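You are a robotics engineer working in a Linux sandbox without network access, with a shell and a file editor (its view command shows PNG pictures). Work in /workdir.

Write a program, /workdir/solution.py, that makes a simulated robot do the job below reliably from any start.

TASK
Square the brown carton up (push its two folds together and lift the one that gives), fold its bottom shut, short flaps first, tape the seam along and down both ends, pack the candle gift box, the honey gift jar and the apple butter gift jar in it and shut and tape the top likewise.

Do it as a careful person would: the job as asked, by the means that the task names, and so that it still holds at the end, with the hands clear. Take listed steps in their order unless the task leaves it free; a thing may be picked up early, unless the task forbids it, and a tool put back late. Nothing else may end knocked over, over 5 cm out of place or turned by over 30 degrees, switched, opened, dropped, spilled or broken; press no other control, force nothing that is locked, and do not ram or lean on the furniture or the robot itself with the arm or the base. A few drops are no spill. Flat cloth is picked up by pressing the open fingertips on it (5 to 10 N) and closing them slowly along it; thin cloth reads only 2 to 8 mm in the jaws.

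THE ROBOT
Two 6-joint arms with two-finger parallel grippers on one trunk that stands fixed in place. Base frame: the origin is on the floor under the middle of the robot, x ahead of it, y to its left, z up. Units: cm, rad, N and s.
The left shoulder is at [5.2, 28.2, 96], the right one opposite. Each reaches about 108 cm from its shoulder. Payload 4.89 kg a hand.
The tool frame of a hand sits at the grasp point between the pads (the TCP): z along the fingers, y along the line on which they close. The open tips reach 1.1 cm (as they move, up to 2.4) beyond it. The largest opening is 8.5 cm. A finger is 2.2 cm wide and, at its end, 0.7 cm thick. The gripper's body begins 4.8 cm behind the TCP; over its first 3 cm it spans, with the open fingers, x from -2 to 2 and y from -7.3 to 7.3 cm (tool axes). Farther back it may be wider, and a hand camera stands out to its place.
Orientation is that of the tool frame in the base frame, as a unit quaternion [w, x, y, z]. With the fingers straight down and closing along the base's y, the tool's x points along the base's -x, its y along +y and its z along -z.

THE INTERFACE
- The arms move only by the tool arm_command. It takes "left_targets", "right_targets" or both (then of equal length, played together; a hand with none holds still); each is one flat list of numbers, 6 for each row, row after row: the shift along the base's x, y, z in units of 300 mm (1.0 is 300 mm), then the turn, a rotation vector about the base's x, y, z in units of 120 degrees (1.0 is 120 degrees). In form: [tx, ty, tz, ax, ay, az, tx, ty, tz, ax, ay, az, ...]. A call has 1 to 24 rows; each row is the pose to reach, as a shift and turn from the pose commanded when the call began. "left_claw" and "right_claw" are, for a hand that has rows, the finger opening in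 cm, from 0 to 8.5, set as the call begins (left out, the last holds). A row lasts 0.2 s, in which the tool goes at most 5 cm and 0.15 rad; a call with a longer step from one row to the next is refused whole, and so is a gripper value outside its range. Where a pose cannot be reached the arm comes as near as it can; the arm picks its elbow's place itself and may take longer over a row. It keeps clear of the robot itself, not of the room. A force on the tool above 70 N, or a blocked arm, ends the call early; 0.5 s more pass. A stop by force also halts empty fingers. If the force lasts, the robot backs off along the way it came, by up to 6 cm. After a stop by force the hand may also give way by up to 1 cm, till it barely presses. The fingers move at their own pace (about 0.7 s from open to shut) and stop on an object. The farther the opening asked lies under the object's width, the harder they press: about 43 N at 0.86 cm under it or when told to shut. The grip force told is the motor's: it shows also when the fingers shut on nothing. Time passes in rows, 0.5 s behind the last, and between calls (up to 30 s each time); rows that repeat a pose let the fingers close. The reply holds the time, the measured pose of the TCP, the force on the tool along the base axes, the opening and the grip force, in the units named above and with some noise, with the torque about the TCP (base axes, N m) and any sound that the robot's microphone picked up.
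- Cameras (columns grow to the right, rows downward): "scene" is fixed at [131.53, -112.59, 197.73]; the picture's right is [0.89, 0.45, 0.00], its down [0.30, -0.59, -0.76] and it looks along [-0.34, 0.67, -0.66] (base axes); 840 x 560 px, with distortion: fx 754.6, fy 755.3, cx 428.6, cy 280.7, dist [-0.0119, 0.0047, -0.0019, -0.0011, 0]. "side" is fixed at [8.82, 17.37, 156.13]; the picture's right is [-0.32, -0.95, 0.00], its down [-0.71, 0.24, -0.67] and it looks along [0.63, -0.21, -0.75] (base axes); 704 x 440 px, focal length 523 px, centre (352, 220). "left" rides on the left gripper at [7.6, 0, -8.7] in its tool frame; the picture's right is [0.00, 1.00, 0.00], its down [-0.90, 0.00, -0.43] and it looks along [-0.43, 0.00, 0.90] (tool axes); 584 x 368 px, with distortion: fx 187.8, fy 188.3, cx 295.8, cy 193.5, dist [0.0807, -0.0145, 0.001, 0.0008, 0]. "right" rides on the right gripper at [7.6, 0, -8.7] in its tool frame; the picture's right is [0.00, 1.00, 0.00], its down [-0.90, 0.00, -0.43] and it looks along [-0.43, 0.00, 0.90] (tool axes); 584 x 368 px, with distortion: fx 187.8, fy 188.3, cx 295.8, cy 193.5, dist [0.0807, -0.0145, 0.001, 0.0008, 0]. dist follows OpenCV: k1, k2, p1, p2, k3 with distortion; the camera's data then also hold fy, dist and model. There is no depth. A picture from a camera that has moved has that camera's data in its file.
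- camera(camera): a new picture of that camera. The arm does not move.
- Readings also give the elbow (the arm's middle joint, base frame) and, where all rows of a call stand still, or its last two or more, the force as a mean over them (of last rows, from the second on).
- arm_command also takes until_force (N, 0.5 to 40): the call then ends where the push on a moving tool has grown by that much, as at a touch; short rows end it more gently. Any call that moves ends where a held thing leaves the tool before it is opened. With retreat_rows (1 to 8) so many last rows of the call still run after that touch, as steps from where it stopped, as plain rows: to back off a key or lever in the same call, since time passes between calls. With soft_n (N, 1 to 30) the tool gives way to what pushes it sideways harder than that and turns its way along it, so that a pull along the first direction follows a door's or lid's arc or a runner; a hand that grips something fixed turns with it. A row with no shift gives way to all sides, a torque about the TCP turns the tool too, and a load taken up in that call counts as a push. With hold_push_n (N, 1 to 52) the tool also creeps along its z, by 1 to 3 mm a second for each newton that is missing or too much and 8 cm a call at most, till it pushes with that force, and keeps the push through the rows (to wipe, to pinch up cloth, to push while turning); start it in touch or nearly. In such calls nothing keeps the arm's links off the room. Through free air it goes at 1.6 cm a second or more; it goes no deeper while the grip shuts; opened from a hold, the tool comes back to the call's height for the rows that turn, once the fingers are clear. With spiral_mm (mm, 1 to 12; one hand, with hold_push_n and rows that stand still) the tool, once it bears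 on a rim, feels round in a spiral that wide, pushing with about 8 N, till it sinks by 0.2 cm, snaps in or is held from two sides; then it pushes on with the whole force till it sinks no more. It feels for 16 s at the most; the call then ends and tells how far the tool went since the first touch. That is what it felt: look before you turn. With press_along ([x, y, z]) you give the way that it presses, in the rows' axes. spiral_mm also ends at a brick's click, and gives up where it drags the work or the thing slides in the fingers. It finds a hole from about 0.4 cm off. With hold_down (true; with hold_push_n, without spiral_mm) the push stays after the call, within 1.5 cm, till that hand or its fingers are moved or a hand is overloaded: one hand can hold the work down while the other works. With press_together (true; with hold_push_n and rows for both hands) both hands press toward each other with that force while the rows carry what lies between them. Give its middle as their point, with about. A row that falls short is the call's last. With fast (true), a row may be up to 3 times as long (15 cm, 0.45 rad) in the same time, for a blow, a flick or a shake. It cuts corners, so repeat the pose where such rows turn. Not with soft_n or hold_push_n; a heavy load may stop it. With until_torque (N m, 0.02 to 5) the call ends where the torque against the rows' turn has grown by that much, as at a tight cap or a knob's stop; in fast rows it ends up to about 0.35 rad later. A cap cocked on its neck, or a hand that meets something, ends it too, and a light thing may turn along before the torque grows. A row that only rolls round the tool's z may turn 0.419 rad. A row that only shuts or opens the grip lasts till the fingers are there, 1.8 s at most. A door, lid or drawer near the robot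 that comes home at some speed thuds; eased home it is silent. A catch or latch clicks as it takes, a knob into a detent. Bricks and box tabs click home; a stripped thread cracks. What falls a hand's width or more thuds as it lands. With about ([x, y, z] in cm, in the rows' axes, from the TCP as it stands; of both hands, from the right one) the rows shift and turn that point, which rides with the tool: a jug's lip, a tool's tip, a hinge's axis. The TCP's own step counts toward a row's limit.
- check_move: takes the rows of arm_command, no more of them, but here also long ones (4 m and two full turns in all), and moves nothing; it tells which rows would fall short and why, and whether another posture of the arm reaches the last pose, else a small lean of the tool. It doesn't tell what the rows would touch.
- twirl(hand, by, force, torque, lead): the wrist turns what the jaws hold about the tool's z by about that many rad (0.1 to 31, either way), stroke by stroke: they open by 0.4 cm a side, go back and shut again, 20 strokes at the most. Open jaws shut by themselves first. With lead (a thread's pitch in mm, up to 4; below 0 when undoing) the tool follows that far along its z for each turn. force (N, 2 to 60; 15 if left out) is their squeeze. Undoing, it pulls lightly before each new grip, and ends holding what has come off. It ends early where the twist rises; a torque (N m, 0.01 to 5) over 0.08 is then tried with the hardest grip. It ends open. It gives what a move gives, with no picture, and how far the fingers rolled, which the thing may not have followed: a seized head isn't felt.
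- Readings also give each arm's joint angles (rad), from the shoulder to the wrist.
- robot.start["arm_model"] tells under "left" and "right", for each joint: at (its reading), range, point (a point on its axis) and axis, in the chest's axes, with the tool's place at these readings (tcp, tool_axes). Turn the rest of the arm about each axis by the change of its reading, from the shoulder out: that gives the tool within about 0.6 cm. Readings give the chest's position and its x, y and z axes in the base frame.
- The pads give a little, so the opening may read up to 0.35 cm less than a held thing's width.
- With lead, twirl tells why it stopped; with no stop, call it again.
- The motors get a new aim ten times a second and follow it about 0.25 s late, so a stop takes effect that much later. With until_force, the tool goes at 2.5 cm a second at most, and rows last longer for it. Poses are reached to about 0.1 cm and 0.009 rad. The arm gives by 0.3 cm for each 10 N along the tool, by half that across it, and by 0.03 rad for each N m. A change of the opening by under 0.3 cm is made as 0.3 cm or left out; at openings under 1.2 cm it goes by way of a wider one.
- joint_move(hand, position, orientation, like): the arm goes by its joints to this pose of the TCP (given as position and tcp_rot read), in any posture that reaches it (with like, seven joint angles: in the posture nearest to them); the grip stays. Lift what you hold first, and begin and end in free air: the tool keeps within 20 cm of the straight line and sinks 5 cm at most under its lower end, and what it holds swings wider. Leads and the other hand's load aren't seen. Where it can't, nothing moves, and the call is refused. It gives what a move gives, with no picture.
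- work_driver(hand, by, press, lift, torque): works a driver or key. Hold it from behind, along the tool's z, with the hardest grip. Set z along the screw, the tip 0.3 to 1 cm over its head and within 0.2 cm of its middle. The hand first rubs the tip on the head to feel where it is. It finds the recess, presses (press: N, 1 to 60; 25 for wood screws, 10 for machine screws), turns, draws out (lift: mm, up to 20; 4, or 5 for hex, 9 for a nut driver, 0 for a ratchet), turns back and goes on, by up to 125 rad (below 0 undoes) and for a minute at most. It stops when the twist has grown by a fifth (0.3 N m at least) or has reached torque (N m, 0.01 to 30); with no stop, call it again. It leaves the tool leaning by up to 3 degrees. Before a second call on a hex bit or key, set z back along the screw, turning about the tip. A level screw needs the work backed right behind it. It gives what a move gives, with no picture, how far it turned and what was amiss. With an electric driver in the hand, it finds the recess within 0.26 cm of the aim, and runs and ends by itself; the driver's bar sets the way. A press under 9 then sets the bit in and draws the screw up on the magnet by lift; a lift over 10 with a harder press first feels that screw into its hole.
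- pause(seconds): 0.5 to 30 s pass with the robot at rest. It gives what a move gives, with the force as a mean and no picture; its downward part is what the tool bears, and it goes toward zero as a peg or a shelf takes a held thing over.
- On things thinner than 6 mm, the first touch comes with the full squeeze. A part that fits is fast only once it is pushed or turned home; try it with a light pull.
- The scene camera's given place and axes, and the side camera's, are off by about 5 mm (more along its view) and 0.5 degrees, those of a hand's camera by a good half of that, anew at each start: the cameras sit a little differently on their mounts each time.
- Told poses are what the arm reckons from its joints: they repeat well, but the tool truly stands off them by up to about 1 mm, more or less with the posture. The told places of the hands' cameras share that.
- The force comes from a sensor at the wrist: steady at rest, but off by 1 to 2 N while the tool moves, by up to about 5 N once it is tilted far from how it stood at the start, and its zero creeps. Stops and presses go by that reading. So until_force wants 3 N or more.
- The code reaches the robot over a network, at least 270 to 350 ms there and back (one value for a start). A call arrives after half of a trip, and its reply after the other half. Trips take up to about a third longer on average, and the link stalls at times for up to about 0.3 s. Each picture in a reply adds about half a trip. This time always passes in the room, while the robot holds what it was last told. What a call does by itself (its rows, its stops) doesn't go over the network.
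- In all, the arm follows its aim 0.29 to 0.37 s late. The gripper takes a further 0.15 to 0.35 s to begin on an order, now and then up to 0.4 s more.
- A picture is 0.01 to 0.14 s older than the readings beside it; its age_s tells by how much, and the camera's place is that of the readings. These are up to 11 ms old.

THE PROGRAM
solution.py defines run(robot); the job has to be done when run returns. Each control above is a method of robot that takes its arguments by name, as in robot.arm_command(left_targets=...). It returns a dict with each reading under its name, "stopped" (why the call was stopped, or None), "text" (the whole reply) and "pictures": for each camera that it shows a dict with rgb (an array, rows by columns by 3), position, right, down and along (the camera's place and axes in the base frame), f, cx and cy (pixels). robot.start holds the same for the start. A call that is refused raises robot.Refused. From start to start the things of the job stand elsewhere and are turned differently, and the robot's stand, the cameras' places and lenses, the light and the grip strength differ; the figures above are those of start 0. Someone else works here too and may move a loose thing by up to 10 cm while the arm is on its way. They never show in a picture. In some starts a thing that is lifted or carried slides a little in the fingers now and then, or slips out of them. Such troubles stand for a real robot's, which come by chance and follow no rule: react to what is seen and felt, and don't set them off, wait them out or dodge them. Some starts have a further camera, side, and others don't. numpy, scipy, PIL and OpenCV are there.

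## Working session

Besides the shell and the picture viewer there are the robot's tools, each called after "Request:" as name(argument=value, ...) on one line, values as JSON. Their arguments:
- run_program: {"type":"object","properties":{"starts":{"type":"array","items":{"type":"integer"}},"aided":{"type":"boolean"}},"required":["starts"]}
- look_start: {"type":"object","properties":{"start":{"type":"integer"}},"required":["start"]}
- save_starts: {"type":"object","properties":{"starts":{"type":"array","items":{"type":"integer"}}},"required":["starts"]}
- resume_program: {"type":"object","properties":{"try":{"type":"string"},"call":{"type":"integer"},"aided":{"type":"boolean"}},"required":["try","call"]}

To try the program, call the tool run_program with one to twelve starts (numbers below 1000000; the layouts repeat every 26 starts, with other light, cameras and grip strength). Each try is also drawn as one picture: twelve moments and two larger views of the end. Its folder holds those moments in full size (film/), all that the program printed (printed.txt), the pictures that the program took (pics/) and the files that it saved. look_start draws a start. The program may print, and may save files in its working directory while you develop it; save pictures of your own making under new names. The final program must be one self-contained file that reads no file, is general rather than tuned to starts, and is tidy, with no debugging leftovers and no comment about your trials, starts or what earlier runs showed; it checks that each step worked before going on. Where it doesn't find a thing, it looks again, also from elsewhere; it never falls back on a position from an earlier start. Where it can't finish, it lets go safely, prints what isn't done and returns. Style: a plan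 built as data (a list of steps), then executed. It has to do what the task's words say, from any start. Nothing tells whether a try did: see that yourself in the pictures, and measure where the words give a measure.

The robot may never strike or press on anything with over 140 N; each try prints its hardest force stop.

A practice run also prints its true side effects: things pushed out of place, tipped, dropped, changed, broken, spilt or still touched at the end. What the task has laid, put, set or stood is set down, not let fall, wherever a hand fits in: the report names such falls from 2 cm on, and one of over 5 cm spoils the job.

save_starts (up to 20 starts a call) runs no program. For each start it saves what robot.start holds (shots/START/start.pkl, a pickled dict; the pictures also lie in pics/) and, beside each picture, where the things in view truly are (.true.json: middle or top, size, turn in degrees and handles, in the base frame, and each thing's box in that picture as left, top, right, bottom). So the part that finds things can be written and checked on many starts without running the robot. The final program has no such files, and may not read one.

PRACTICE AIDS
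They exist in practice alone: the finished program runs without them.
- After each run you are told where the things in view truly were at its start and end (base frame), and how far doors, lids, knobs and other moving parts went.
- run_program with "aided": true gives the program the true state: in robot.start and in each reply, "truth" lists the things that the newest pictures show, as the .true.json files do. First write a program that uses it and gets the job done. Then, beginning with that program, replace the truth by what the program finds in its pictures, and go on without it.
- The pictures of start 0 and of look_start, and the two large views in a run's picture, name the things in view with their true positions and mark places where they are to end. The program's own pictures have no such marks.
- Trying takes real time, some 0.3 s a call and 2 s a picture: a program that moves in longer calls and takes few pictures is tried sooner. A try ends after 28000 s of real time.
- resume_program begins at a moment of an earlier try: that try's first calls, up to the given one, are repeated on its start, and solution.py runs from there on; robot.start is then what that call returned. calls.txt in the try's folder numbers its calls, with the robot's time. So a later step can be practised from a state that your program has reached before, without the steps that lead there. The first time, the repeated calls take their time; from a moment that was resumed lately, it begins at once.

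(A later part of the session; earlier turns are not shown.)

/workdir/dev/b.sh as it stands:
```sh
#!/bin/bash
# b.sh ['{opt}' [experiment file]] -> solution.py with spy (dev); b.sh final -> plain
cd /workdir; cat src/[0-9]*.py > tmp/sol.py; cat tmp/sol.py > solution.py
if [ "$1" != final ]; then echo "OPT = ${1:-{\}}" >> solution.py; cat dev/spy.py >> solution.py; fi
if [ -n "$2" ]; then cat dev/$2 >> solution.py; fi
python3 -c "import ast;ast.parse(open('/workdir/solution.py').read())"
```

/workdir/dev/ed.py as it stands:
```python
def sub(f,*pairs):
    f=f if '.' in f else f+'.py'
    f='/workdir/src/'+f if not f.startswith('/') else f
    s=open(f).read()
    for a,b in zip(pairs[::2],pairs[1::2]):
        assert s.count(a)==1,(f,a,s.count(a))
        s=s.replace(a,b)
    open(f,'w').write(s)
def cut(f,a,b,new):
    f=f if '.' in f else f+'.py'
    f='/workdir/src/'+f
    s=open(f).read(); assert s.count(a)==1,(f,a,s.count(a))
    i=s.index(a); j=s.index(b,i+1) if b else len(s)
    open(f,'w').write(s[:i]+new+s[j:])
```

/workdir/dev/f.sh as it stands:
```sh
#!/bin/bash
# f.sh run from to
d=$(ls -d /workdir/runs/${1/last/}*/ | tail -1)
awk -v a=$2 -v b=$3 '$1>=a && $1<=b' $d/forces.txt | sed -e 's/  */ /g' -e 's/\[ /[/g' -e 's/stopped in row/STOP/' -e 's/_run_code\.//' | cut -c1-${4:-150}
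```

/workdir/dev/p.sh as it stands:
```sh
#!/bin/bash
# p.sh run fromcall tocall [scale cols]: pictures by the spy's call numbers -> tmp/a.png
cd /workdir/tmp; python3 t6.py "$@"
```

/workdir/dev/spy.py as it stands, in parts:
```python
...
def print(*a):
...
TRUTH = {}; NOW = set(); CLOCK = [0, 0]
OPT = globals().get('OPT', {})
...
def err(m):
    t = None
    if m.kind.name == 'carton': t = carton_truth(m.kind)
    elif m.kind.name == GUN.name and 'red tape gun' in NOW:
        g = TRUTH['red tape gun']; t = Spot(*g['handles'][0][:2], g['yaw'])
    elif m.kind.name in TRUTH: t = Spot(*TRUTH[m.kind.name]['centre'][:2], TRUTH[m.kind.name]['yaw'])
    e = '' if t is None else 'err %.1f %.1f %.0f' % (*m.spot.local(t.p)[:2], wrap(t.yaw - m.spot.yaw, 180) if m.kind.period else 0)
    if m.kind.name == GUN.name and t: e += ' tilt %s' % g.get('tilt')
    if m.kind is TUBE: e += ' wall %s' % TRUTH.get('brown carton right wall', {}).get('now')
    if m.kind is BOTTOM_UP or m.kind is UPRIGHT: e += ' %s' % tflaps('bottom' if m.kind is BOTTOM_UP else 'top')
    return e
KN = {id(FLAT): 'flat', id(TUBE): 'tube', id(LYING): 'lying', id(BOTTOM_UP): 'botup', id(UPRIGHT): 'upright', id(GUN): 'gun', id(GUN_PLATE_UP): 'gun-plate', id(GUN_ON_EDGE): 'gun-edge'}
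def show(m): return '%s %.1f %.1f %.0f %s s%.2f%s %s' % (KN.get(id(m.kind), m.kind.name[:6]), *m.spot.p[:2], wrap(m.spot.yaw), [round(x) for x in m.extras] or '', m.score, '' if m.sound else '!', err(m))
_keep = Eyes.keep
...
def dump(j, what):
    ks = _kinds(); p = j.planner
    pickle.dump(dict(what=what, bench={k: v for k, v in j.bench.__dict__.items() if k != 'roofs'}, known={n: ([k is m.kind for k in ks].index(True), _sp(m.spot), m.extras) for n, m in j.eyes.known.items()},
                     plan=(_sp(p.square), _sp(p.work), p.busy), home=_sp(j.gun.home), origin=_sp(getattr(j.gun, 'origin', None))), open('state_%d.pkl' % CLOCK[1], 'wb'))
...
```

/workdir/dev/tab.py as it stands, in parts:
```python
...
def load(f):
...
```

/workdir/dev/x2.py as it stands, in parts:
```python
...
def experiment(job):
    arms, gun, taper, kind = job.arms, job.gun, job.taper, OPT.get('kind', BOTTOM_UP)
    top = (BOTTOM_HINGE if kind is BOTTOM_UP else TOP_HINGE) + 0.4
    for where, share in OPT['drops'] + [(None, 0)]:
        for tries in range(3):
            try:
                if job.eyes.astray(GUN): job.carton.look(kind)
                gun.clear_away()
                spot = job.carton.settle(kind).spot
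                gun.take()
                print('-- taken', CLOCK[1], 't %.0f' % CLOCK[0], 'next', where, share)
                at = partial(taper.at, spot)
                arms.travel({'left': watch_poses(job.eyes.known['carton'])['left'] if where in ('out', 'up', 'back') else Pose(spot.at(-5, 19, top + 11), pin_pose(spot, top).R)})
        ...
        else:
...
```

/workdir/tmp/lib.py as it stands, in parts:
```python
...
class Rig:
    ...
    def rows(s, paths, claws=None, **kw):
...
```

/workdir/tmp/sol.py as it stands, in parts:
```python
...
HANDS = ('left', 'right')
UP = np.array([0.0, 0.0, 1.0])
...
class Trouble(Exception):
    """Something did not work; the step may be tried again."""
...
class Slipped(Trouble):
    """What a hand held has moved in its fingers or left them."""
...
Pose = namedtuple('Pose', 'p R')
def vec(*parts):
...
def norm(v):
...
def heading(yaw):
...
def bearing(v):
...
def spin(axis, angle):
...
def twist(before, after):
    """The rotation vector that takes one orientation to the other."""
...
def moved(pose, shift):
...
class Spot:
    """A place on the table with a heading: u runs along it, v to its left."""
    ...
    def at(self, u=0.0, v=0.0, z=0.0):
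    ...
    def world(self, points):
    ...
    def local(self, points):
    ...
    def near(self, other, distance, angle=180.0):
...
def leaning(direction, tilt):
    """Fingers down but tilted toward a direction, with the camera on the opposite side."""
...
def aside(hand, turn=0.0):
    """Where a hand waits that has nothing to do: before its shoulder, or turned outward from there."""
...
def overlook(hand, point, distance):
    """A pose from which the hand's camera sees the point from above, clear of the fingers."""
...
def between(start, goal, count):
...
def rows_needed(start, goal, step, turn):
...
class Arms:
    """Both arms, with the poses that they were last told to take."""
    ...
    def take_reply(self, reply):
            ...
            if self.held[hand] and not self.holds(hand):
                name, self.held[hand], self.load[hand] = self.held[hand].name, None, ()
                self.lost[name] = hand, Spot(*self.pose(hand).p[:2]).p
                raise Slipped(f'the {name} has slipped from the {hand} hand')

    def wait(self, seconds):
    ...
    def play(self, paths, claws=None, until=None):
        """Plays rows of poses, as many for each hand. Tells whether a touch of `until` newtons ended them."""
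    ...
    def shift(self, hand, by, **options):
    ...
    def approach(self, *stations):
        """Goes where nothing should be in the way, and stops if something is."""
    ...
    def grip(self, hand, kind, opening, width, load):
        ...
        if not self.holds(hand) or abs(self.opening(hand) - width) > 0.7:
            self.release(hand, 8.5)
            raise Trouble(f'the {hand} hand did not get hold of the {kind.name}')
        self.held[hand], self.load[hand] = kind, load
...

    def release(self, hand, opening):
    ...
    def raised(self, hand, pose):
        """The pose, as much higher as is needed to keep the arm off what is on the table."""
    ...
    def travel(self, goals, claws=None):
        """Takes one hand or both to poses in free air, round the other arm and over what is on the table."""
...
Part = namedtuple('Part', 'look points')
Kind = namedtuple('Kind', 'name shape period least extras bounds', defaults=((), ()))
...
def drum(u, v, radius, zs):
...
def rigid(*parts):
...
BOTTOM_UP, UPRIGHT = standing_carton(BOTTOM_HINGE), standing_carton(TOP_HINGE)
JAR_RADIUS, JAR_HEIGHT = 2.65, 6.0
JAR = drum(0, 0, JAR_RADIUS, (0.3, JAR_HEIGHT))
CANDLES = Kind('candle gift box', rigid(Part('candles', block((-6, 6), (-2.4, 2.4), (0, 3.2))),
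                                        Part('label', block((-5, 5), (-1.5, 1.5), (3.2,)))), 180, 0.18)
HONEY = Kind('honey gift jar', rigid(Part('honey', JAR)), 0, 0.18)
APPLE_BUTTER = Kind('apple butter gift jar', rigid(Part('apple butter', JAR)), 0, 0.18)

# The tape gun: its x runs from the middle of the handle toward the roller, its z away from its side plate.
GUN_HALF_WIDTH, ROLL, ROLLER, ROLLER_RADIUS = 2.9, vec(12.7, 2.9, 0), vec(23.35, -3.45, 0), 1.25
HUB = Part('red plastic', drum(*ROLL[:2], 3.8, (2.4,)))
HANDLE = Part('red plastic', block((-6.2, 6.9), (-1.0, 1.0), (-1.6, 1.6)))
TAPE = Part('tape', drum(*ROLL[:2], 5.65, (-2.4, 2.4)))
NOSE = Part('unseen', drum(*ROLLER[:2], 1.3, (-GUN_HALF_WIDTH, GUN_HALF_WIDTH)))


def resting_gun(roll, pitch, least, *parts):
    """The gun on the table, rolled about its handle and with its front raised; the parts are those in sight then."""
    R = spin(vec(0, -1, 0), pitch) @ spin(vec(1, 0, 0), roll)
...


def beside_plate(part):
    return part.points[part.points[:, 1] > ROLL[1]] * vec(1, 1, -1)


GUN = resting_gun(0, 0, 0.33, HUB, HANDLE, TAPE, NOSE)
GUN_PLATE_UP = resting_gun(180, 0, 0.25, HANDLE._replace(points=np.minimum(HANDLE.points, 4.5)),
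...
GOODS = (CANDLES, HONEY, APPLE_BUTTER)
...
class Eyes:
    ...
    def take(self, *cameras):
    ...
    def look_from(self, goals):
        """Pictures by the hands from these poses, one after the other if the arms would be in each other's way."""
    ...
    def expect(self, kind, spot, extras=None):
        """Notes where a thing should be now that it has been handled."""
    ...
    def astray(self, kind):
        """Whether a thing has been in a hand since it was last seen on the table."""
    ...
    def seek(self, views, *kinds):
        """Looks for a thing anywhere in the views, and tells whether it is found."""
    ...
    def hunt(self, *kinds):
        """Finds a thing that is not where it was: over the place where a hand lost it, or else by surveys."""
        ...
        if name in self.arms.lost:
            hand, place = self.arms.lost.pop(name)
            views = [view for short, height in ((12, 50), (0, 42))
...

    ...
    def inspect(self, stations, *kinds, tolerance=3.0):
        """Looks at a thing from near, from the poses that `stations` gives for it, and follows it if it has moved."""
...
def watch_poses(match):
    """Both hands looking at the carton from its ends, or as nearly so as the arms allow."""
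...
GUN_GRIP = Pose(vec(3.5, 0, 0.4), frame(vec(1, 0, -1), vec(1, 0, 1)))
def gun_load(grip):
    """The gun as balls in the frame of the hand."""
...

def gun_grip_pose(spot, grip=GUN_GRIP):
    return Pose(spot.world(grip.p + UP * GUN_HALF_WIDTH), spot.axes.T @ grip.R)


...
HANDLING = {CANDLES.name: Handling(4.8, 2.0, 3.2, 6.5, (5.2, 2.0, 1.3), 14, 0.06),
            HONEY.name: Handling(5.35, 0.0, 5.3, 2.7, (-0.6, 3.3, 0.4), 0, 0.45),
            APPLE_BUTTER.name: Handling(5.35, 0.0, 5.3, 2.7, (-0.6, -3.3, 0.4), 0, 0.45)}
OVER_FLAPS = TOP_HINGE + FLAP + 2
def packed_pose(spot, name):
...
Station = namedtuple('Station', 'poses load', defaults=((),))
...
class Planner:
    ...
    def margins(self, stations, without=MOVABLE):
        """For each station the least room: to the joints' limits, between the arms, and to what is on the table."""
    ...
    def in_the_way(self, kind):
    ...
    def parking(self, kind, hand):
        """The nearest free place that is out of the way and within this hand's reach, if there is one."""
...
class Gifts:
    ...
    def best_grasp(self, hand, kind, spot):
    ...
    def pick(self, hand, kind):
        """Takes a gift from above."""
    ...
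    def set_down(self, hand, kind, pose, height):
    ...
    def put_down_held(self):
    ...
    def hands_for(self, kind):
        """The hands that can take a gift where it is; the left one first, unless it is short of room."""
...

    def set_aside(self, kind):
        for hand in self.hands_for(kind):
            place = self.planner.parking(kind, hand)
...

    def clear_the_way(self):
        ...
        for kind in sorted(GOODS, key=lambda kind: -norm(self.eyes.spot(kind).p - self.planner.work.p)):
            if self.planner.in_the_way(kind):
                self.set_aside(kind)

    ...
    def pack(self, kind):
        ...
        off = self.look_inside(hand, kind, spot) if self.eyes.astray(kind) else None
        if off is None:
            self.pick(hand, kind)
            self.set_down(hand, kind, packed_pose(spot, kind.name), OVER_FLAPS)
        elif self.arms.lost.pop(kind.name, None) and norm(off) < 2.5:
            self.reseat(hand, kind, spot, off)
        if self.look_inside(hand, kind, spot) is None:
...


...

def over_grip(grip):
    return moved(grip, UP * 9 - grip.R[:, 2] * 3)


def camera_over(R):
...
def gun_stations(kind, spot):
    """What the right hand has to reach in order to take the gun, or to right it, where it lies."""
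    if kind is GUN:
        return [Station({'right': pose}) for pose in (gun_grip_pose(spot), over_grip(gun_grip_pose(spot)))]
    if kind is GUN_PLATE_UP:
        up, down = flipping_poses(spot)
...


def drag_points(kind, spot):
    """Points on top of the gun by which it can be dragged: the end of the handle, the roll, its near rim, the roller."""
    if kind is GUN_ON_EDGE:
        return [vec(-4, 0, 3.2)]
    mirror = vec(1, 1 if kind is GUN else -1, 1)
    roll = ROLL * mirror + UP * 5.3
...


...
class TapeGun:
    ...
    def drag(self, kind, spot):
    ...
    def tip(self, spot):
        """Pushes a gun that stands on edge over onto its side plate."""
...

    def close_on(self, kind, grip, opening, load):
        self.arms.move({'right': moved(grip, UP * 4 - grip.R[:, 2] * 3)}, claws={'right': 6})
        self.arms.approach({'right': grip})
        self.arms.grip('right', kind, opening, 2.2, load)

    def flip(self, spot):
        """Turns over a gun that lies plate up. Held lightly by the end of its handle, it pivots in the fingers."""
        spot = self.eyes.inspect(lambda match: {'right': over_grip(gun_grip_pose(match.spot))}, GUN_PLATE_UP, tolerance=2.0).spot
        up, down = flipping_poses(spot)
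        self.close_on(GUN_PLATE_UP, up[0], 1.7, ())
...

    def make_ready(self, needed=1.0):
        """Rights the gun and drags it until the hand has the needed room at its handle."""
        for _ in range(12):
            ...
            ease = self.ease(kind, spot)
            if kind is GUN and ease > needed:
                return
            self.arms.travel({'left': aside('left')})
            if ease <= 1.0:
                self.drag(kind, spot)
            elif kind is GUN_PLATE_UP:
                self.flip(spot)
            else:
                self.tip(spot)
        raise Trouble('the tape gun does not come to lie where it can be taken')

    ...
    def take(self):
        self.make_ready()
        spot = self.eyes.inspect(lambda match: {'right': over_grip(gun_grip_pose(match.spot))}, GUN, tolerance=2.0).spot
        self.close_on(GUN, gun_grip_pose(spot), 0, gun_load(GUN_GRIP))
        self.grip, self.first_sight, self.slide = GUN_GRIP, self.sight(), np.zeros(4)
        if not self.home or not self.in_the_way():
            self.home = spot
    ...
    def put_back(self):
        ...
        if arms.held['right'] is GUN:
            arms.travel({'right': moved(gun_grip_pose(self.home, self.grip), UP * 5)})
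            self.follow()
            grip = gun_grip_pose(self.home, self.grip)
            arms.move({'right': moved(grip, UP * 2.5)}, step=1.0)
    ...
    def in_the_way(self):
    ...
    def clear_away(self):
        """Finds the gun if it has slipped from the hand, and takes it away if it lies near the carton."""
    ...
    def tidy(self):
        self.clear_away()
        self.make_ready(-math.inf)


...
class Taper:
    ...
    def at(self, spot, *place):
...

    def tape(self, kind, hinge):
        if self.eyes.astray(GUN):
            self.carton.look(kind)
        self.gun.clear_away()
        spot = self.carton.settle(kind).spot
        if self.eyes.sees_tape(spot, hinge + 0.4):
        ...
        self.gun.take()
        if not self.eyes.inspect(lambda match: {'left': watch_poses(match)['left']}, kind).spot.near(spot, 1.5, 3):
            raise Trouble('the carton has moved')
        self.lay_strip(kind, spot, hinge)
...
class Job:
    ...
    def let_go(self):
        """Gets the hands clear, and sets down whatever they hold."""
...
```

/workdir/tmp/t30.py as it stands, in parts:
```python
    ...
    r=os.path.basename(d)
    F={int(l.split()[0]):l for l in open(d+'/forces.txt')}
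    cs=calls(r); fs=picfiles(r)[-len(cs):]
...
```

View /workdir/tmp/a.png

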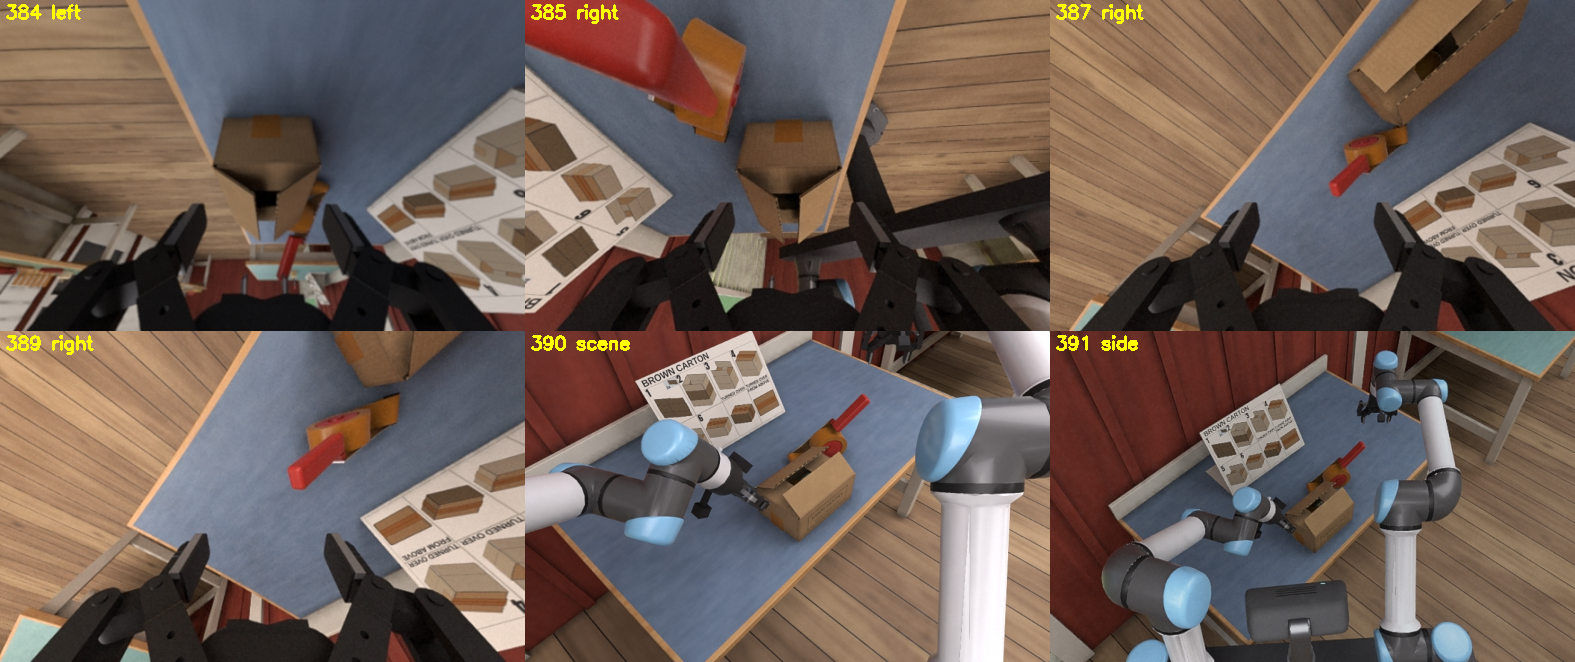

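```bash
cd /workdir; grep -A22 "SLIP" runs/063_start41/log.txt | cut -c1-120; dev/f.sh 063_start41 288 293; dev/p.sh 063_start41 298 310 0.9 3
```

```text
   !! 291 set_down.travel ['SLIP z 20 34', 'heard: thud']
pack the honey gift jar: the honey gift jar has slipped from the left hand
   see 295 upright 65.7 -6.9 -48 [-32, 13, -44, -42] s1107.05  [-999, -999, -999, -999]
   in carton 297 None
   see 302 honey  41.2 35.5 0  s33.48 
   seek 302 honey gift jar True
   see 304 honey  41.2 35.4 0  s16.88 
pack the honey gift jar: the left hand did not get hold of the honey gift jar
   see 315 upright 65.7 -6.9 -48 [-24, 11, -44, -42] s1105.28  [-999, -999, -999, -999]
   see 318 honey  39.9 35.0 0  s17.88 
pack the honey gift jar: the left hand did not get hold of the honey gift jar
   see 329 upright 65.7 -6.8 -48 [-24, 11, -44, -42] s1101.10  [-999, -999, -999, -999]
   see 332 honey  38.0 34.4 0  s19.47 
   see 334 honey  37.9 34.4 0  s18.41 
pack the honey gift jar: the left hand did not get hold of the honey gift jar
   see 345 upright 65.7 -6.8 -48 [-24, 11, -44, -42] s1105.17  [-999, -999, -999, -999]
   see 348 honey  38.0 34.5 0  s18.26 
pack the honey gift jar: the left hand did not get hold of the honey gift jar
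Not done: pack the honey gift jar; pack the apple butter gift jar; fold the short top flaps; fold the long top flaps; ta
289 745 pick.grip l [-39.7 8. 5.3] F[1 1 0] w5.3 g21 r [17.4 -33.7 33.9] F[0 0 0] w8.5 g0 
290 746 pack.pick l [-39.8 8. 8.3] F[1 1 -3] w5.3 g21 r [17.4 -33.7 33.9] F[-1 0 0] w8.5 g0 
291 749 set_down.travel l [-39.4 8.3 20. ] F[1 1 -1] w4.9 g0 r [17.4 -33.7 33.9] F[-1 0 0] w8.5 g0 STOP 13 (left hand): the held thing left the tool;h
292 752 let_go.back_off l [-39.4 8.2 31.9] F[0 0 0] w4.9 g0 r [17.4 -33.7 33.9] F[-1 0 0] w8.5 g0 
293 758 look_from.travel l [-18.9 -0.3 25.3] F[1 0 -1] w8.5 g0 r [19. -2.3 25.2] F[0 0 1] w8.5 g0 
```

View /workdir/tmp/a.png

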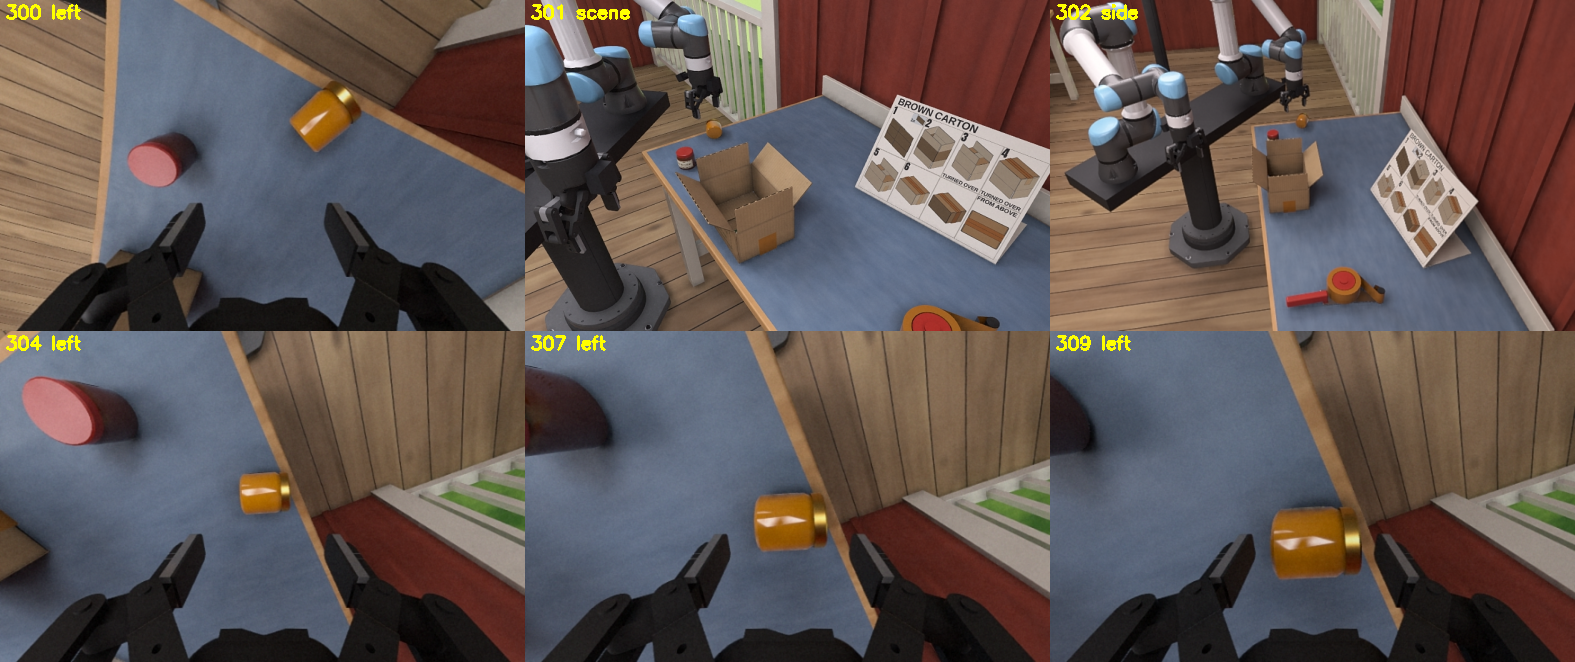

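```bash
cd /workdir; for d in runs/*/; do [ -f $d/forces.txt ] && grep -H "left the tool" $d/forces.txt; done | sed -e 's/runs\///; s/\/forces.txt//; s/  */ /g; s/F\[[^]]*\]//g; s/(.*//; s/\[ /[/g' | cut -c1-120 | tail -50; cat shots/0/pics/*scene.true.json 2>/dev/null | python3 -c "
import json,sys
d=json.load(sys.stdin); d=d['things'] if isinstance(d,dict) else d
for k in d:
    if 'gift' in k['name'] or 'gun' in k['name']: print(k)"
```

```text
050_start0/:119 312 _run_code.fold_long_flaps l [-0.4 3.6 22.3]  w6.0 g0 r [-0.6 -4.3 22.3]  w6.0 g0 stopped in row 6 
052_start9/:199 502 tape.lay_strip l [-5.1 19.1 29.9]  w0.0 g27 r [-23.2 -0.7 41.1]  w0.0 g29 stopped in row 6 
054_start3/:32 71 set_aside.pick l [-12.1 16.8 6.2]  w4.4 g0 r [13.2 -33.3 34. ]  w8.5 g0 stopped in row 2 
054_start4/:42 90 set_aside.pick l [-44.8 36.2 34. ]  w8.5 g0 r [7.3 -12.6 8.2]  w4.8 g0 stopped in row 2 
054_start4/:404 1107 put_back.travel l [-4.8 18.1 22.7]  w0.0 g21 r [49.5 -56.2 8.6]  w0.0 g22 stopped in row 21 
054_start5/:130 369 gauge.travel l [-19.2 -0.1 30.2]  w8.5 g0 r [46.1 3.3 10. ]  w0.0 g29 stopped in row 4 
055_start11/:176 466 put_back.travel l [-5.5 18.5 29.9]  w0.0 g28 r [38.4 4.3 21.4]  w0.0 g28 stopped in row 19 
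055_start12/:262 645 set_down.travel l [-17.9 17.4 23.9]  w4.4 g0 r [12.2 -32.4 33.9]  w8.5 g0 stopped in row 12 
056_start18/:275 702 pack.pick l [-32.3 -8.4 8.3]  w4.9 g0 r [16.1 -31.7 34. ]  w8.5 g0 stopped in row 2 
056_start20/:157 417 put_back.travel l [-18.8 -1.2 32. ]  w8.5 g0 r [42.3 0.7 22.2]  w0.0 g28 stopped in row 14 
056_start21/:47 87 set_down.travel l [-20. -4.9 14.1]  w4.4 g0 r [16.7 -33.1 34.1]  w8.5 g0 stopped in row 7 
056_start21/:198 497 tape.lay_strip l [-4.2 0.8 21.8]  w3.8 g0 r [18.2 1.2 33. ]  w0.0 g30 stopped in row 4 
057_start20/:260 664 put_back.travel l [-5.3 18.4 29.8]  w0.0 g30 r [40.7 2.7 19.1]  w0.0 g31 stopped in row 14 
061_start20/:20 44 set_aside.pick l [-13.1 16.1 6.3]  w4.3 g0 r [15.1 -29.8 34. ]  w8.5 g0 stopped in row 2 
061_start21/:213 556 put_back.travel l [-6. 20. 29.8]  w0.0 g29 r [46.2 9.1 11.8]  w0.0 g28 stopped in row 24 
061_start21/:317 808 pack.pick l [-34.9 -2.6 8.4]  w4.9 g0 r [16.7 -33. 34. ]  w8.5 g0 stopped in row 2 
061_start21/:437 1136 put_back.travel l [-5. 19.4 22.7]  w0.0 g30 r [32.3 1.6 23.9]  w0.0 g30 stopped in row 13 
061_start7/:52 105 set_aside.pick l [-5.7 3. 8.3]  w4.9 g0 r [17.6 -35.3 34. ]  w8.5 g0 stopped in row 2 
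061_start7/:138 372 attempt2.fold_long_flaps l [0.3 4.3 23.8]  w5.9 g0 r [-0. -5.3 23.8]  w6.0 g0 stopped in row 10 
061_start7/:228 598 put_back.travel l [-5.1 18.6 29.9]  w0.0 g16 r [38.9 1.7 21.2]  w0.0 g19 stopped in row 20 
062_start26/:65 121 set_aside.pick l [-15. 5.6 8.3]  w4.9 g0 r [16.7 -32.9 33.9]  w8.5 g0 stopped in row 2 
062_start26/:370 981 gauge.travel l [-19.2 0.2 22.6]  w8.5 g0 r [48.5 4.7 9.5]  w0.0 g22 stopped in row 7 
062_start30/:23 50 set_aside.pick l [-46.6 32.3 34. ]  w8.5 g0 r [-4.5 -27.6 8.4]  w4.9 g0 stopped in row 2 
062_start31/:111 311 attempt2.fold_long_flaps l [0.3 3.4 23.4]  w6.0 g0 r [0.2 -5.5 23.4]  w6.0 g0 stopped in row 9 
062_start31/:256 662 set_down.travel l [-34.9 16.2 10.2]  w4.4 g0 r [17.5 -35.3 34. ]  w8.5 g0 stopped in row 5 
062_start34/:295 736 pack.pick l [-15.5 25.2 8.3]  w4.9 g0 r [15.2 -31.2 34. ]  w8.5 g0 stopped in row 2 
062_start36/:204 548 tape.lay_strip l [-6.3 18.8 29.8]  w0.0 g19 r [27.1 0.5 38.1]  w0.0 g20 stopped in row 23 
062_start37/:136 358 gauge.travel l [-18.3 -1.1 29.6]  w8.5 g0 r [41.2 4.8 14. ]  w0.0 g29 stopped in row 24 
063_start36/:56 121 set_down.travel l [-25.9 19.6 6.2]  w4.3 g0 r [15.1 -31. 34. ]  w8.5 g0 stopped in row 17 
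063_start41/:291 749 set_down.travel l [-39.4 8.3 20. ]  w4.9 g0 r [17.4 -33.7 33.9]  w8.5 g0 stopped in row 13 
063_start44/:39 82 set_aside.pick l [-21. -5.7 8.2]  w4.9 g0 r [16. -30.8 34. ]  w8.5 g0 stopped in row 2 
063_start44/:131 354 gauge.travel l [-19.5 0. 29.8]  w8.5 g0 r [45.6 8.7 9. ]  w0.0 g26 stopped in row 6 
063_start44/:380 1037 gauge.travel l [-19. -0.1 22.4]  w8.5 g0 r [32. -0.4 24.4]  w0.0 g26 stopped in row 24 
{'name': 'candle gift box', 'centre': [64.0, 22.7, 75.6], 'size': [12.0, 4.8, 3.2], 'yaw': 66.0, 'tilt': 0, 'foot_top_z': [74.0, 77.2], 'box': [403, 237, 451, 273]}
{'name': 'honey gift jar', 'centre': [59.3, -0.3, 77.0], 'size': [5.4, 5.3, 6.0], 'yaw': 151.0, 'tilt': 0, 'foot_top_z': [74.0, 80.0], 'box': [354, 282, 378, 315]}
{'name': 'apple butter gift jar', 'centre': [46.3, 17.0, 77.0], 'size': [5.4, 5.3, 6.0], 'yaw': 174.0, 'tilt': 0, 'foot_top_z': [74.0, 80.0], 'box': [345, 229, 367, 258]}
```

```bash
cd /workdir/dev; python3 - <<'E'
from ed import *
sub('2_arms','''            self.release(hand, 8.5)
            raise Trouble''','''            self.lose(hand, kind)
            self.release(hand, 8.5)
            raise Trouble''',
'''                name, self.held[hand], self.load[hand] = self.held[hand].name, None, ()
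                self.lost[name] = hand, Spot(*self.pose(hand).p[:2]).p
                raise Slipped(f'the {name} has slipped from the {hand} hand')
''','''                kind = self.held[hand]
                self.lose(hand, kind)
                raise Slipped(f'the {kind.name} has slipped from the {hand} hand')

    def lose(self, hand, kind):
        """Keeps which hand lost a thing and where, until it is taken again."""
        self.held[hand], self.load[hand] = None, ()
        self.lost[kind.name] = hand, Spot(*self.pose(hand).p[:2]).p
''')
sub('5_eyes',"hand, place = self.arms.lost.pop(name)","hand, place = self.arms.lost[name]")
sub('3_sight','''APPLE_BUTTER = Kind('apple butter gift jar', rigid(Part('apple butter', JAR)), 0, 0.18)
''','''APPLE_BUTTER = Kind('apple butter gift jar', rigid(Part('apple butter', JAR)), 0, 0.18)


def landings(kind):
    """The ways in which a gift may lie after a fall. A jar on its side heads for its lid."""
    if kind is CANDLES:
        return [kind]
    look, pieces = kind.shape()[0].look, (drum(0, 0, JAR_RADIUS, (0.2, 4.4)), drum(0, 0, 2.2, (4.4, JAR_HEIGHT)))
    lying = (Part(look, points[:, ::-1] + (-JAR_HEIGHT / 2, 0, JAR_RADIUS)) for points in pieces)
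    return [kind, kind._replace(shape=rigid(*lying), period=360)]

''')
cut('3_sight','def resting_gun','def beside_plate','''def gun_rest(roll, pitch):
    """The gun's frame over its spot, when it is rolled about its handle and its front is raised."""
    R = spin(vec(0, -1, 0), pitch) @ spin(vec(1, 0, 0), roll)
    lowest = min((part.points @ R[2]).min() for part in (HANDLE, TAPE, NOSE))
    return Pose(vec(ROLL[0] - ROLL @ R[0], 0, -lowest), R)


def resting_gun(rest, least, *parts):
    """The gun on the table, with the parts that are in sight then."""
    return Kind('tape gun', rigid(*(Part(part.look, rest.p + part.points @ rest.R.T) for part in parts)), 360, least)


''')
cut('3_sight','GUN = resting_gun',None,'''ON_PLATE, ON_NOSE = gun_rest(0, 0), gun_rest(-90, -51.6)
GUN = resting_gun(ON_PLATE, 0.33, HUB, HANDLE, TAPE, NOSE)
GUN_PLATE_UP = resting_gun(gun_rest(180, 0), 0.25, HANDLE._replace(points=np.minimum(HANDLE.points, 4.5)),
                           HUB._replace(points=beside_plate(HUB)), Part('shaded tape', beside_plate(TAPE)), NOSE)
GUN_ON_EDGE = resting_gun(gun_rest(-90, 23), 0.25, HANDLE, TAPE, NOSE._replace(look='shaded tape'))
GUN_ON_NOSE = resting_gun(ON_NOSE, 0.25, HANDLE, TAPE, NOSE._replace(look='shaded tape'))
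GUNS = (GUN, GUN_PLATE_UP, GUN_ON_EDGE, GUN_ON_NOSE)


''')
sub('6_poses','''def gun_grip_pose(spot, grip=GUN_GRIP):
    return Pose(spot.world(grip.p + UP * GUN_HALF_WIDTH), spot.axes.T @ grip.R)
''','''def gun_grip_pose(kind, spot, grip=GUN_GRIP):
    rest = ON_NOSE if kind is GUN_ON_NOSE else ON_PLATE
    return Pose(spot.world(rest.p + rest.R @ grip.p), spot.axes.T @ rest.R @ grip.R)
''')
sub('8b_gun','''def over_grip(grip):
    return moved(grip, UP * 9 - grip.R[:, 2] * 3)
''','''def over_grip(grip, distance=9.0):
    """The pose from which the fingers come over the handle."""
    return moved(grip, grip.R @ (GUN_GRIP.R[2] * distance - (0, 0, 3)))
''',
'''    if kind is GUN:
        return [Station({'right': pose}) for pose in (gun_grip_pose(spot), over_grip(gun_grip_pose(spot)))]
''','''    if kind in (GUN, GUN_ON_NOSE):
        grip = gun_grip_pose(kind, spot)
        return [Station({'right': pose}) for pose in (grip, over_grip(grip))]
''',
'''    if kind is GUN_ON_EDGE:
        return [vec(-4, 0, 3.2)]
''','''    if kind in (GUN_ON_EDGE, GUN_ON_NOSE):
        return [vec(-4, 0, 3.2) if kind is GUN_ON_EDGE else vec(ROLL[0] + 1, 0, 11.3)]
''',
'''    def close_on(self, kind, grip, opening, load):
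        self.arms.move({'right': moved(grip, UP * 4 - grip.R[:, 2] * 3)}, claws={'right': 6})
''','''    def look_closely(self, kind):
        return self.eyes.inspect(lambda match: {'right': over_grip(gun_grip_pose(kind, match.spot))}, kind, tolerance=2.0).spot

    def close_on(self, kind, grip, opening, load):
        self.arms.move({'right': over_grip(grip, 4)}, claws={'right': 6})
''',
'''    def flip(self, spot):''','''    def flip(self):''',
'''        spot = self.eyes.inspect(lambda match: {'right': over_grip(gun_grip_pose(match.spot))}, GUN_PLATE_UP, tolerance=2.0).spot
''','''        spot = self.look_closely(GUN_PLATE_UP)
''',
'''            if kind is GUN and ease > needed:
                return
            self.arms.travel({'left': aside('left')})
            if ease <= 1.0:
                self.drag(kind, spot)
            elif kind is GUN_PLATE_UP:
                self.flip(spot)
            else:
                self.tip(spot)
''','''            if kind in (GUN, GUN_ON_NOSE) and ease > needed:
                return kind
            self.arms.travel({'left': aside('left')})
            if kind is GUN_PLATE_UP and ease > 1.0:
                self.flip()
            elif kind in (GUN_ON_EDGE, GUN_ON_NOSE) and self.ease(GUN_ON_EDGE, spot) > 1.0:
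                self.tip(spot)
            else:
                self.drag(kind, spot)
''',
'''until the hand has the needed room at its handle."""''','''until the hand has the needed room at its handle. Tells how it lies then."""''',
'''        self.make_ready()
        spot = self.eyes.inspect(lambda match: {'right': over_grip(gun_grip_pose(match.spot))}, GUN, tolerance=2.0).spot
        self.close_on(GUN, gun_grip_pose(spot), 0, gun_load(GUN_GRIP))
''','''        kind = self.make_ready()
        spot = self.look_closely(kind)
        self.close_on(GUN, gun_grip_pose(kind, spot), 0, gun_load(GUN_GRIP))
''',
"if not self.home or not self.in_the_way():","if not self.home or kind is GUN and not self.in_the_way():",
"moved(gun_grip_pose(self.home, self.grip), UP * 5)","moved(gun_grip_pose(GUN, self.home, self.grip), UP * 5)",
"grip = gun_grip_pose(self.home, self.grip)","grip = gun_grip_pose(GUN, self.home, self.grip)",
'''        self.make_ready(-math.inf)
''','''        if self.make_ready(-math.inf) is not GUN:
            self.take()
            self.put_back()
''',
'''            self.carton.look(kind)
        self.gun.clear_away()
''','''            self.look_by_left(kind)
        self.gun.clear_away()
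''',
'''        if not self.eyes.inspect(lambda match: {'left': watch_poses(match)['left']}, kind).spot.near(spot, 1.5, 3):
''','''        if not self.look_by_left(kind).near(spot, 1.5, 3):
''',
'''    def tape(self, kind, hinge):''','''    def look_by_left(self, kind):
        return self.eyes.inspect(lambda match: {'left': watch_poses(match)['left']}, kind).spot

    def tape(self, kind, hinge):''')
sub('8a_gifts','''    def set_aside(self, kind):
''','''    def stand_up(self, hand, kind, spot, lean, facing):
        """Takes a lying jar from its lid's side, turns it by a quarter and stands it on a free place."""
        def grasp(point, way, tilt):
            R = leaning(way, tilt)
            return Pose(point, R if facing > 0 else camera_over(R))

        def ease(pose):
            return min(self.planner.margins([Station({hand: pose})], ('table', kind.name))[0], 4)

        arms, width, taken = self.arms, HANDLING[kind.name].width, grasp(spot.at(z=JAR_RADIUS + 0.2), -spot.u, lean)
        place = self.planner.parking(kind, hand)
        place = spot.p if place is None else place
        stood = max((grasp(place + UP * JAR_HEIGHT / 2, -heading(spot.yaw + turn), lean - 90) for turn in range(0, 360, 30)),
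                    key=lambda pose: ease(pose) - 0.1 * norm(twist(taken.R, pose.R)))
        arms.travel({hand: moved(taken, UP * 4 - taken.R[:, 2] * 5)}, {hand: 8.5})
        arms.approach({hand: taken})
        arms.grip(hand, kind, width - 0.6, width, [(0, 0, 0, 4.0)])
        arms.shift(hand, UP * 4, step=1.5)
        self.set_down(hand, kind, stood, 3)
        self.eyes.expect(kind, Spot(*place[:2]))

    def recover(self, kind):
        """Finds a gift that a hand has lost, sees how it lies, and stands it up if it is a jar on its side."""
        def ease(choice):
            hand, lean, facing = choice
            R = leaning(-spot.u, lean)
            pose = Pose(spot.at(z=JAR_RADIUS), R if facing > 0 else camera_over(R))
            return min(self.planner.margins([Station({hand: pose}), Station({hand: moved(pose, UP * 4 - R[:, 2] * 5)})], ('table', kind.name)).min(), 4)

        eyes, kinds = self.eyes, landings(kind)
        if kind.name not in self.arms.lost:
            return
        eyes.hunt(*kinds)
        hand, spot = self.hands_for(kind)[0], eyes.spot(kind)
        views = [view for pose in (overlook(hand, spot.p, 22), moved(self.best_grasp(hand, kind, spot), UP * 10))
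                 for view in eyes.look_from({hand: pose})]
        if not eyes.seek(views, *kinds):
            raise Trouble(f'the {kind.name} is not to be seen where it fell')
        spot = eyes.spot(kind)
        if eyes.known[kind.name].kind is not kind:
            choice = max(((hand, *way) for hand in HANDS for way in ((55, -1), (35, 1))), key=ease)
            self.stand_up(choice[0], kind, spot, *choice[1:])

    def set_aside(self, kind):
''',
'''            if self.planner.in_the_way(kind):
                self.set_aside(kind)''','''            self.recover(kind)
            if self.planner.in_the_way(kind):
                self.set_aside(kind)''',
'''        if off is None:
            self.pick(hand, kind)
''','''        if off is None:
            self.recover(kind)
            hand = self.hands_for(kind)[0]
            self.pick(hand, kind)
''')
E
cat > x3.py <<'E'

def drop_in(job, hand, action, share):
    arms, mv = job.arms, Arms.move
    def move(s, *st, **k):
        if s.held[hand] and hand in st[0]:
            Arms.move = mv
            last = s.aim[hand]; rows = []
            for q in st:
                rows += between(last, q[hand], rows_needed(last, q[hand], 1.5, 0.06)); last = q[hand]
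            n = max(1, int(len(rows) * share))
            s.play({hand: rows[:n]})
            kind = s.held[hand]; s.held[hand] = None
            s.play({hand: (rows[n:] + [rows[-1]] * 4)[:4]}, {hand: 6})
            print('   DROP', CLOCK[1], job.planner.work.local(s.aim[hand].p).round(0))
            s.lose(hand, kind)
            raise Slipped('dropped')
        return mv(s, *st, **k)
    Arms.move = move
    action()

def lay_over(job, hand, kind, yaw, tilt):
    arms = job.arms
    p = job.eyes.spot(kind).p
    R0 = arms.aim[hand].R
    arms.move({hand: Pose(p + UP * 9, spin(heading(yaw), tilt) @ R0)})
    arms.move({hand: Pose(p + UP * 7.2, spin(heading(yaw), tilt) @ R0)})
    arms.release(hand, 8.5); arms.lose(hand, kind)
    print('   LAID', CLOCK[1])
    raise Slipped('dropped')

def experiment(job):
    arms, gifts = job.arms, job.gifts
    for k, share in OPT['drops']:
        kind = GOODS[k]
        for tries in range(3):
            try:
                spot = job.eyes.spot(UPRIGHT)
                gifts.recover(kind)
                hand = gifts.hands_for(kind)[0]
                gifts.pick(hand, kind)
                print('-- taken', CLOCK[1], 't %.0f' % CLOCK[0], 'next', k, share)
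                if share is None: gifts.put_down_held(); break
                if isinstance(share, tuple): lay_over(job, hand, kind, bearing(arms.aim[hand].R[:, 1]) + share[0], share[1])
                drop_in(job, hand, lambda: gifts.set_down(hand, kind, packed_pose(spot, kind.name), OVER_FLAPS), share)
            except Trouble as t:
                print('trouble:', t); job.let_go()
                if str(t) == 'dropped': break
        else:
            return
E
python3 - <<'E'
from ed import *
sub('/workdir/dev/spy.py',"id(GUN_ON_EDGE): 'gun-edge'}","id(GUN_ON_EDGE): 'gun-edge', id(GUN_ON_NOSE): 'gun-nose'}",
"    if m.kind.name == GUN.name and t: e += ' tilt %s' % g.get('tilt')","    if m.kind.name == GUN.name and t: e += ' tilt %s' % g.get('tilt')\n    if 'gift' in m.kind.name and t: e += ' tilt %s' % TRUTH[m.kind.name].get('tilt')",
"KN.get(id(m.kind), m.kind.name[:6])","KN.get(id(m.kind), m.kind.name[:6] + ('-lying' if m.kind.period == 360 else ''))",
"known={n: ([k is m.kind for k in ks].index(True),","known={n: (([k is m.kind for k in ks] + [k.name == n for k in ks]).index(True) % len(ks),")
sub('/workdir/dev/x2.py',"if job.eyes.astray(GUN): job.carton.look(kind)","if job.eyes.astray(GUN): taper.look_by_left(kind)")
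E
cd ..; grep "^==" runs/063_start38/log.txt | sed -n 8,17p; grep "^==" runs/063_start44/log.txt | tail -2; dev/b.sh "{'resume':('063_start44',380),'dropped':1}"; python3 - <<'E'
import sys; sys.path.insert(0,'/workdir/tmp')
from sol import *
print(ON_PLATE.p, ON_NOSE.p, gun_rest(-90,23).p, gun_rest(180,0).p, [k.name for k in list(globals().values()) if isinstance(k,Kind)])
E
```

```text
== tape the bottom call 128 t 354
== lay the carton on its side call 216 t 561
== stand it on its bottom call 229 t 592
== spread the long top flaps call 242 t 622
== pack the candle gift box call 250 t 646
== pack the honey gift jar call 271 t 700
== pack the apple butter gift jar call 292 t 755
== fold the short top flaps call 314 t 812
== fold the long top flaps call 324 t 859
== tape the top call 336 t 915
== fold the long top flaps call 352 t 939
== tape the top call 364 t 995
[0.  0.  2.9] [ 7.08413422  0.         17.45577554] [-0.12353191  0.          3.34303785] [0.  0.  2.9] ['carton', 'carton', 'carton', 'carton', 'carton', 'candle gift box', 'honey gift jar', 'apple butter gift jar', 'tape gun', 'tape gun', 'tape gun', 'tape gun']
```

Request:
resume_program(try="063_start44", call=380, aided=true)

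```text
start 44: the program ran to its end; ended at 1291 s after 109 calls; force stops 0; side effects: none; picture: runs/064_start44/film.png
truly, at the start (base frame, cm): brown carton middle [72.0, -9.8, 74.2], turned -39.0 degrees; candle gift box middle [52.3, 15.0, 75.6], turned 80.0 degrees; brown carton inside top [68.8, -13.6, 81.8], turned -39.0 degrees; honey gift jar middle [37.5, 8.6, 77.0], turned 74.0 degrees; apple butter gift jar middle [46.7, 2.0, 77.0], turned -151.0 degrees; brown carton back bottom flap middle [77.6, -26.5, 75.1], turned to 0.0 degrees (shut 90.0, open 0.0); brown carton front bottom flap middle [66.0, -17.0, 74.2], turned to 0.0 degrees (shut 90.0, open 0.0); brown carton back wall middle [83.6, -19.3, 75.1], turned to 178.0 degrees (shut 90.0, open 0.0); brown carton left bottom flap middle [63.6, -14.5, 74.8], turned to 0.0 degrees (shut 90.0, open 0.0); brown carton left wall middle [69.3, -7.5, 74.8], turned to 2.0 degrees (shut 90.0, open 0.0); brown carton back top flap middle [89.5, -12.0, 75.1], turned to 0.0 degrees (shut 90.0, open 0.0); brown carton left top flap middle [75.0, -0.6, 74.8], turned to 0.0 degrees (shut 90.0, open 0.0); brown carton front top flap middle [77.9, -2.5, 74.2], turned to 0.0 degrees (shut 90.0, open 0.0)
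truly, at the end (base frame, cm): brown carton middle [70.6, -4.2, 79.7], turned -47.0 degrees; candle gift box middle [69.2, -13.7, 76.3], turned -135.0 degrees; brown carton inside top [65.0, -9.4, 74.8], turned -47.0 degrees; honey gift jar middle [67.0, -6.9, 77.4], turned 156.0 degrees; apple butter gift jar middle [62.4, -11.2, 77.4], turned 114.0 degrees; brown carton left top flap middle [60.1, -4.1, 84.9], turned to 90.4 degrees (shut 90.0, open 0.0); brown carton front top flap middle [68.3, -6.3, 87.6], turned to 53.3 degrees (shut 90.0, open 0.0); brown carton back top flap middle [61.7, -12.7, 87.6], turned to 53.3 degrees (shut 90.0, open 0.0); brown carton left wall middle [57.4, -1.3, 79.7], turned to 88.9 degrees (shut 90.0, open 0.0); red tape gun middle [85.7, -19.7, 82.7], turned 105.0 degrees; brown carton back wall middle [59.5, -14.8, 79.7], turned to 91.1 degrees (shut 90.0, open 0.0); brown carton left bottom flap middle [60.1, -4.1, 74.5], turned to 89.7 degrees (shut 90.0, open 0.0); brown carton right top flap middle [70.0, -15.0, 84.9], turned to 90.6 degrees (shut 90.0, open 0.0); brown carton right wall middle [72.6, -17.7, 79.7], turned to 88.9 degrees (shut 90.0, open 0.0); brown carton front bottom flap middle [67.8, -6.8, 74.2], turned to 90.0 degrees (shut 90.0, open 0.0); brown carton back bottom flap middle [62.3, -12.2, 74.2], turned to 90.0 degrees (shut 90.0, open 0.0)
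truly, parts that move: brown carton back bottom flap turns from 90 (shut) to 0 (open) degrees: 0 at the start, 0 to 90.3 on the way, 90 at the end; brown carton front bottom flap turns from 90 (shut) to 0 (open) degrees: 0 at the start, 0 to 90.3 on the way, 90 at the end; brown carton back wall turns from 90 (shut) to 0 (open) degrees: 178 at the start, 47 to 178 on the way, 91.1 at the end; brown carton left bottom flap turns from 90 (shut) to 0 (open) degrees: 0 at the start, 0 to 146.5 on the way, 89.7 at the end; brown carton left wall turns from 90 (shut) to 0 (open) degrees: 2 at the start, 2 to 133 on the way, 88.9 at the end; brown carton back top flap turns from 90 (shut) to 0 (open) degrees: 0 at the start, -79.2 to 90.3 on the way, 53.3 at the end; brown carton left top flap turns from 90 (shut) to 0 (open) degrees: 0 at the start, 0 to 149 on the way, 90.4 at the end; brown carton front top flap turns from 90 (shut) to 0 (open) degrees: 0 at the start, -79.5 to 90.3 on the way, 53.3 at the end
```

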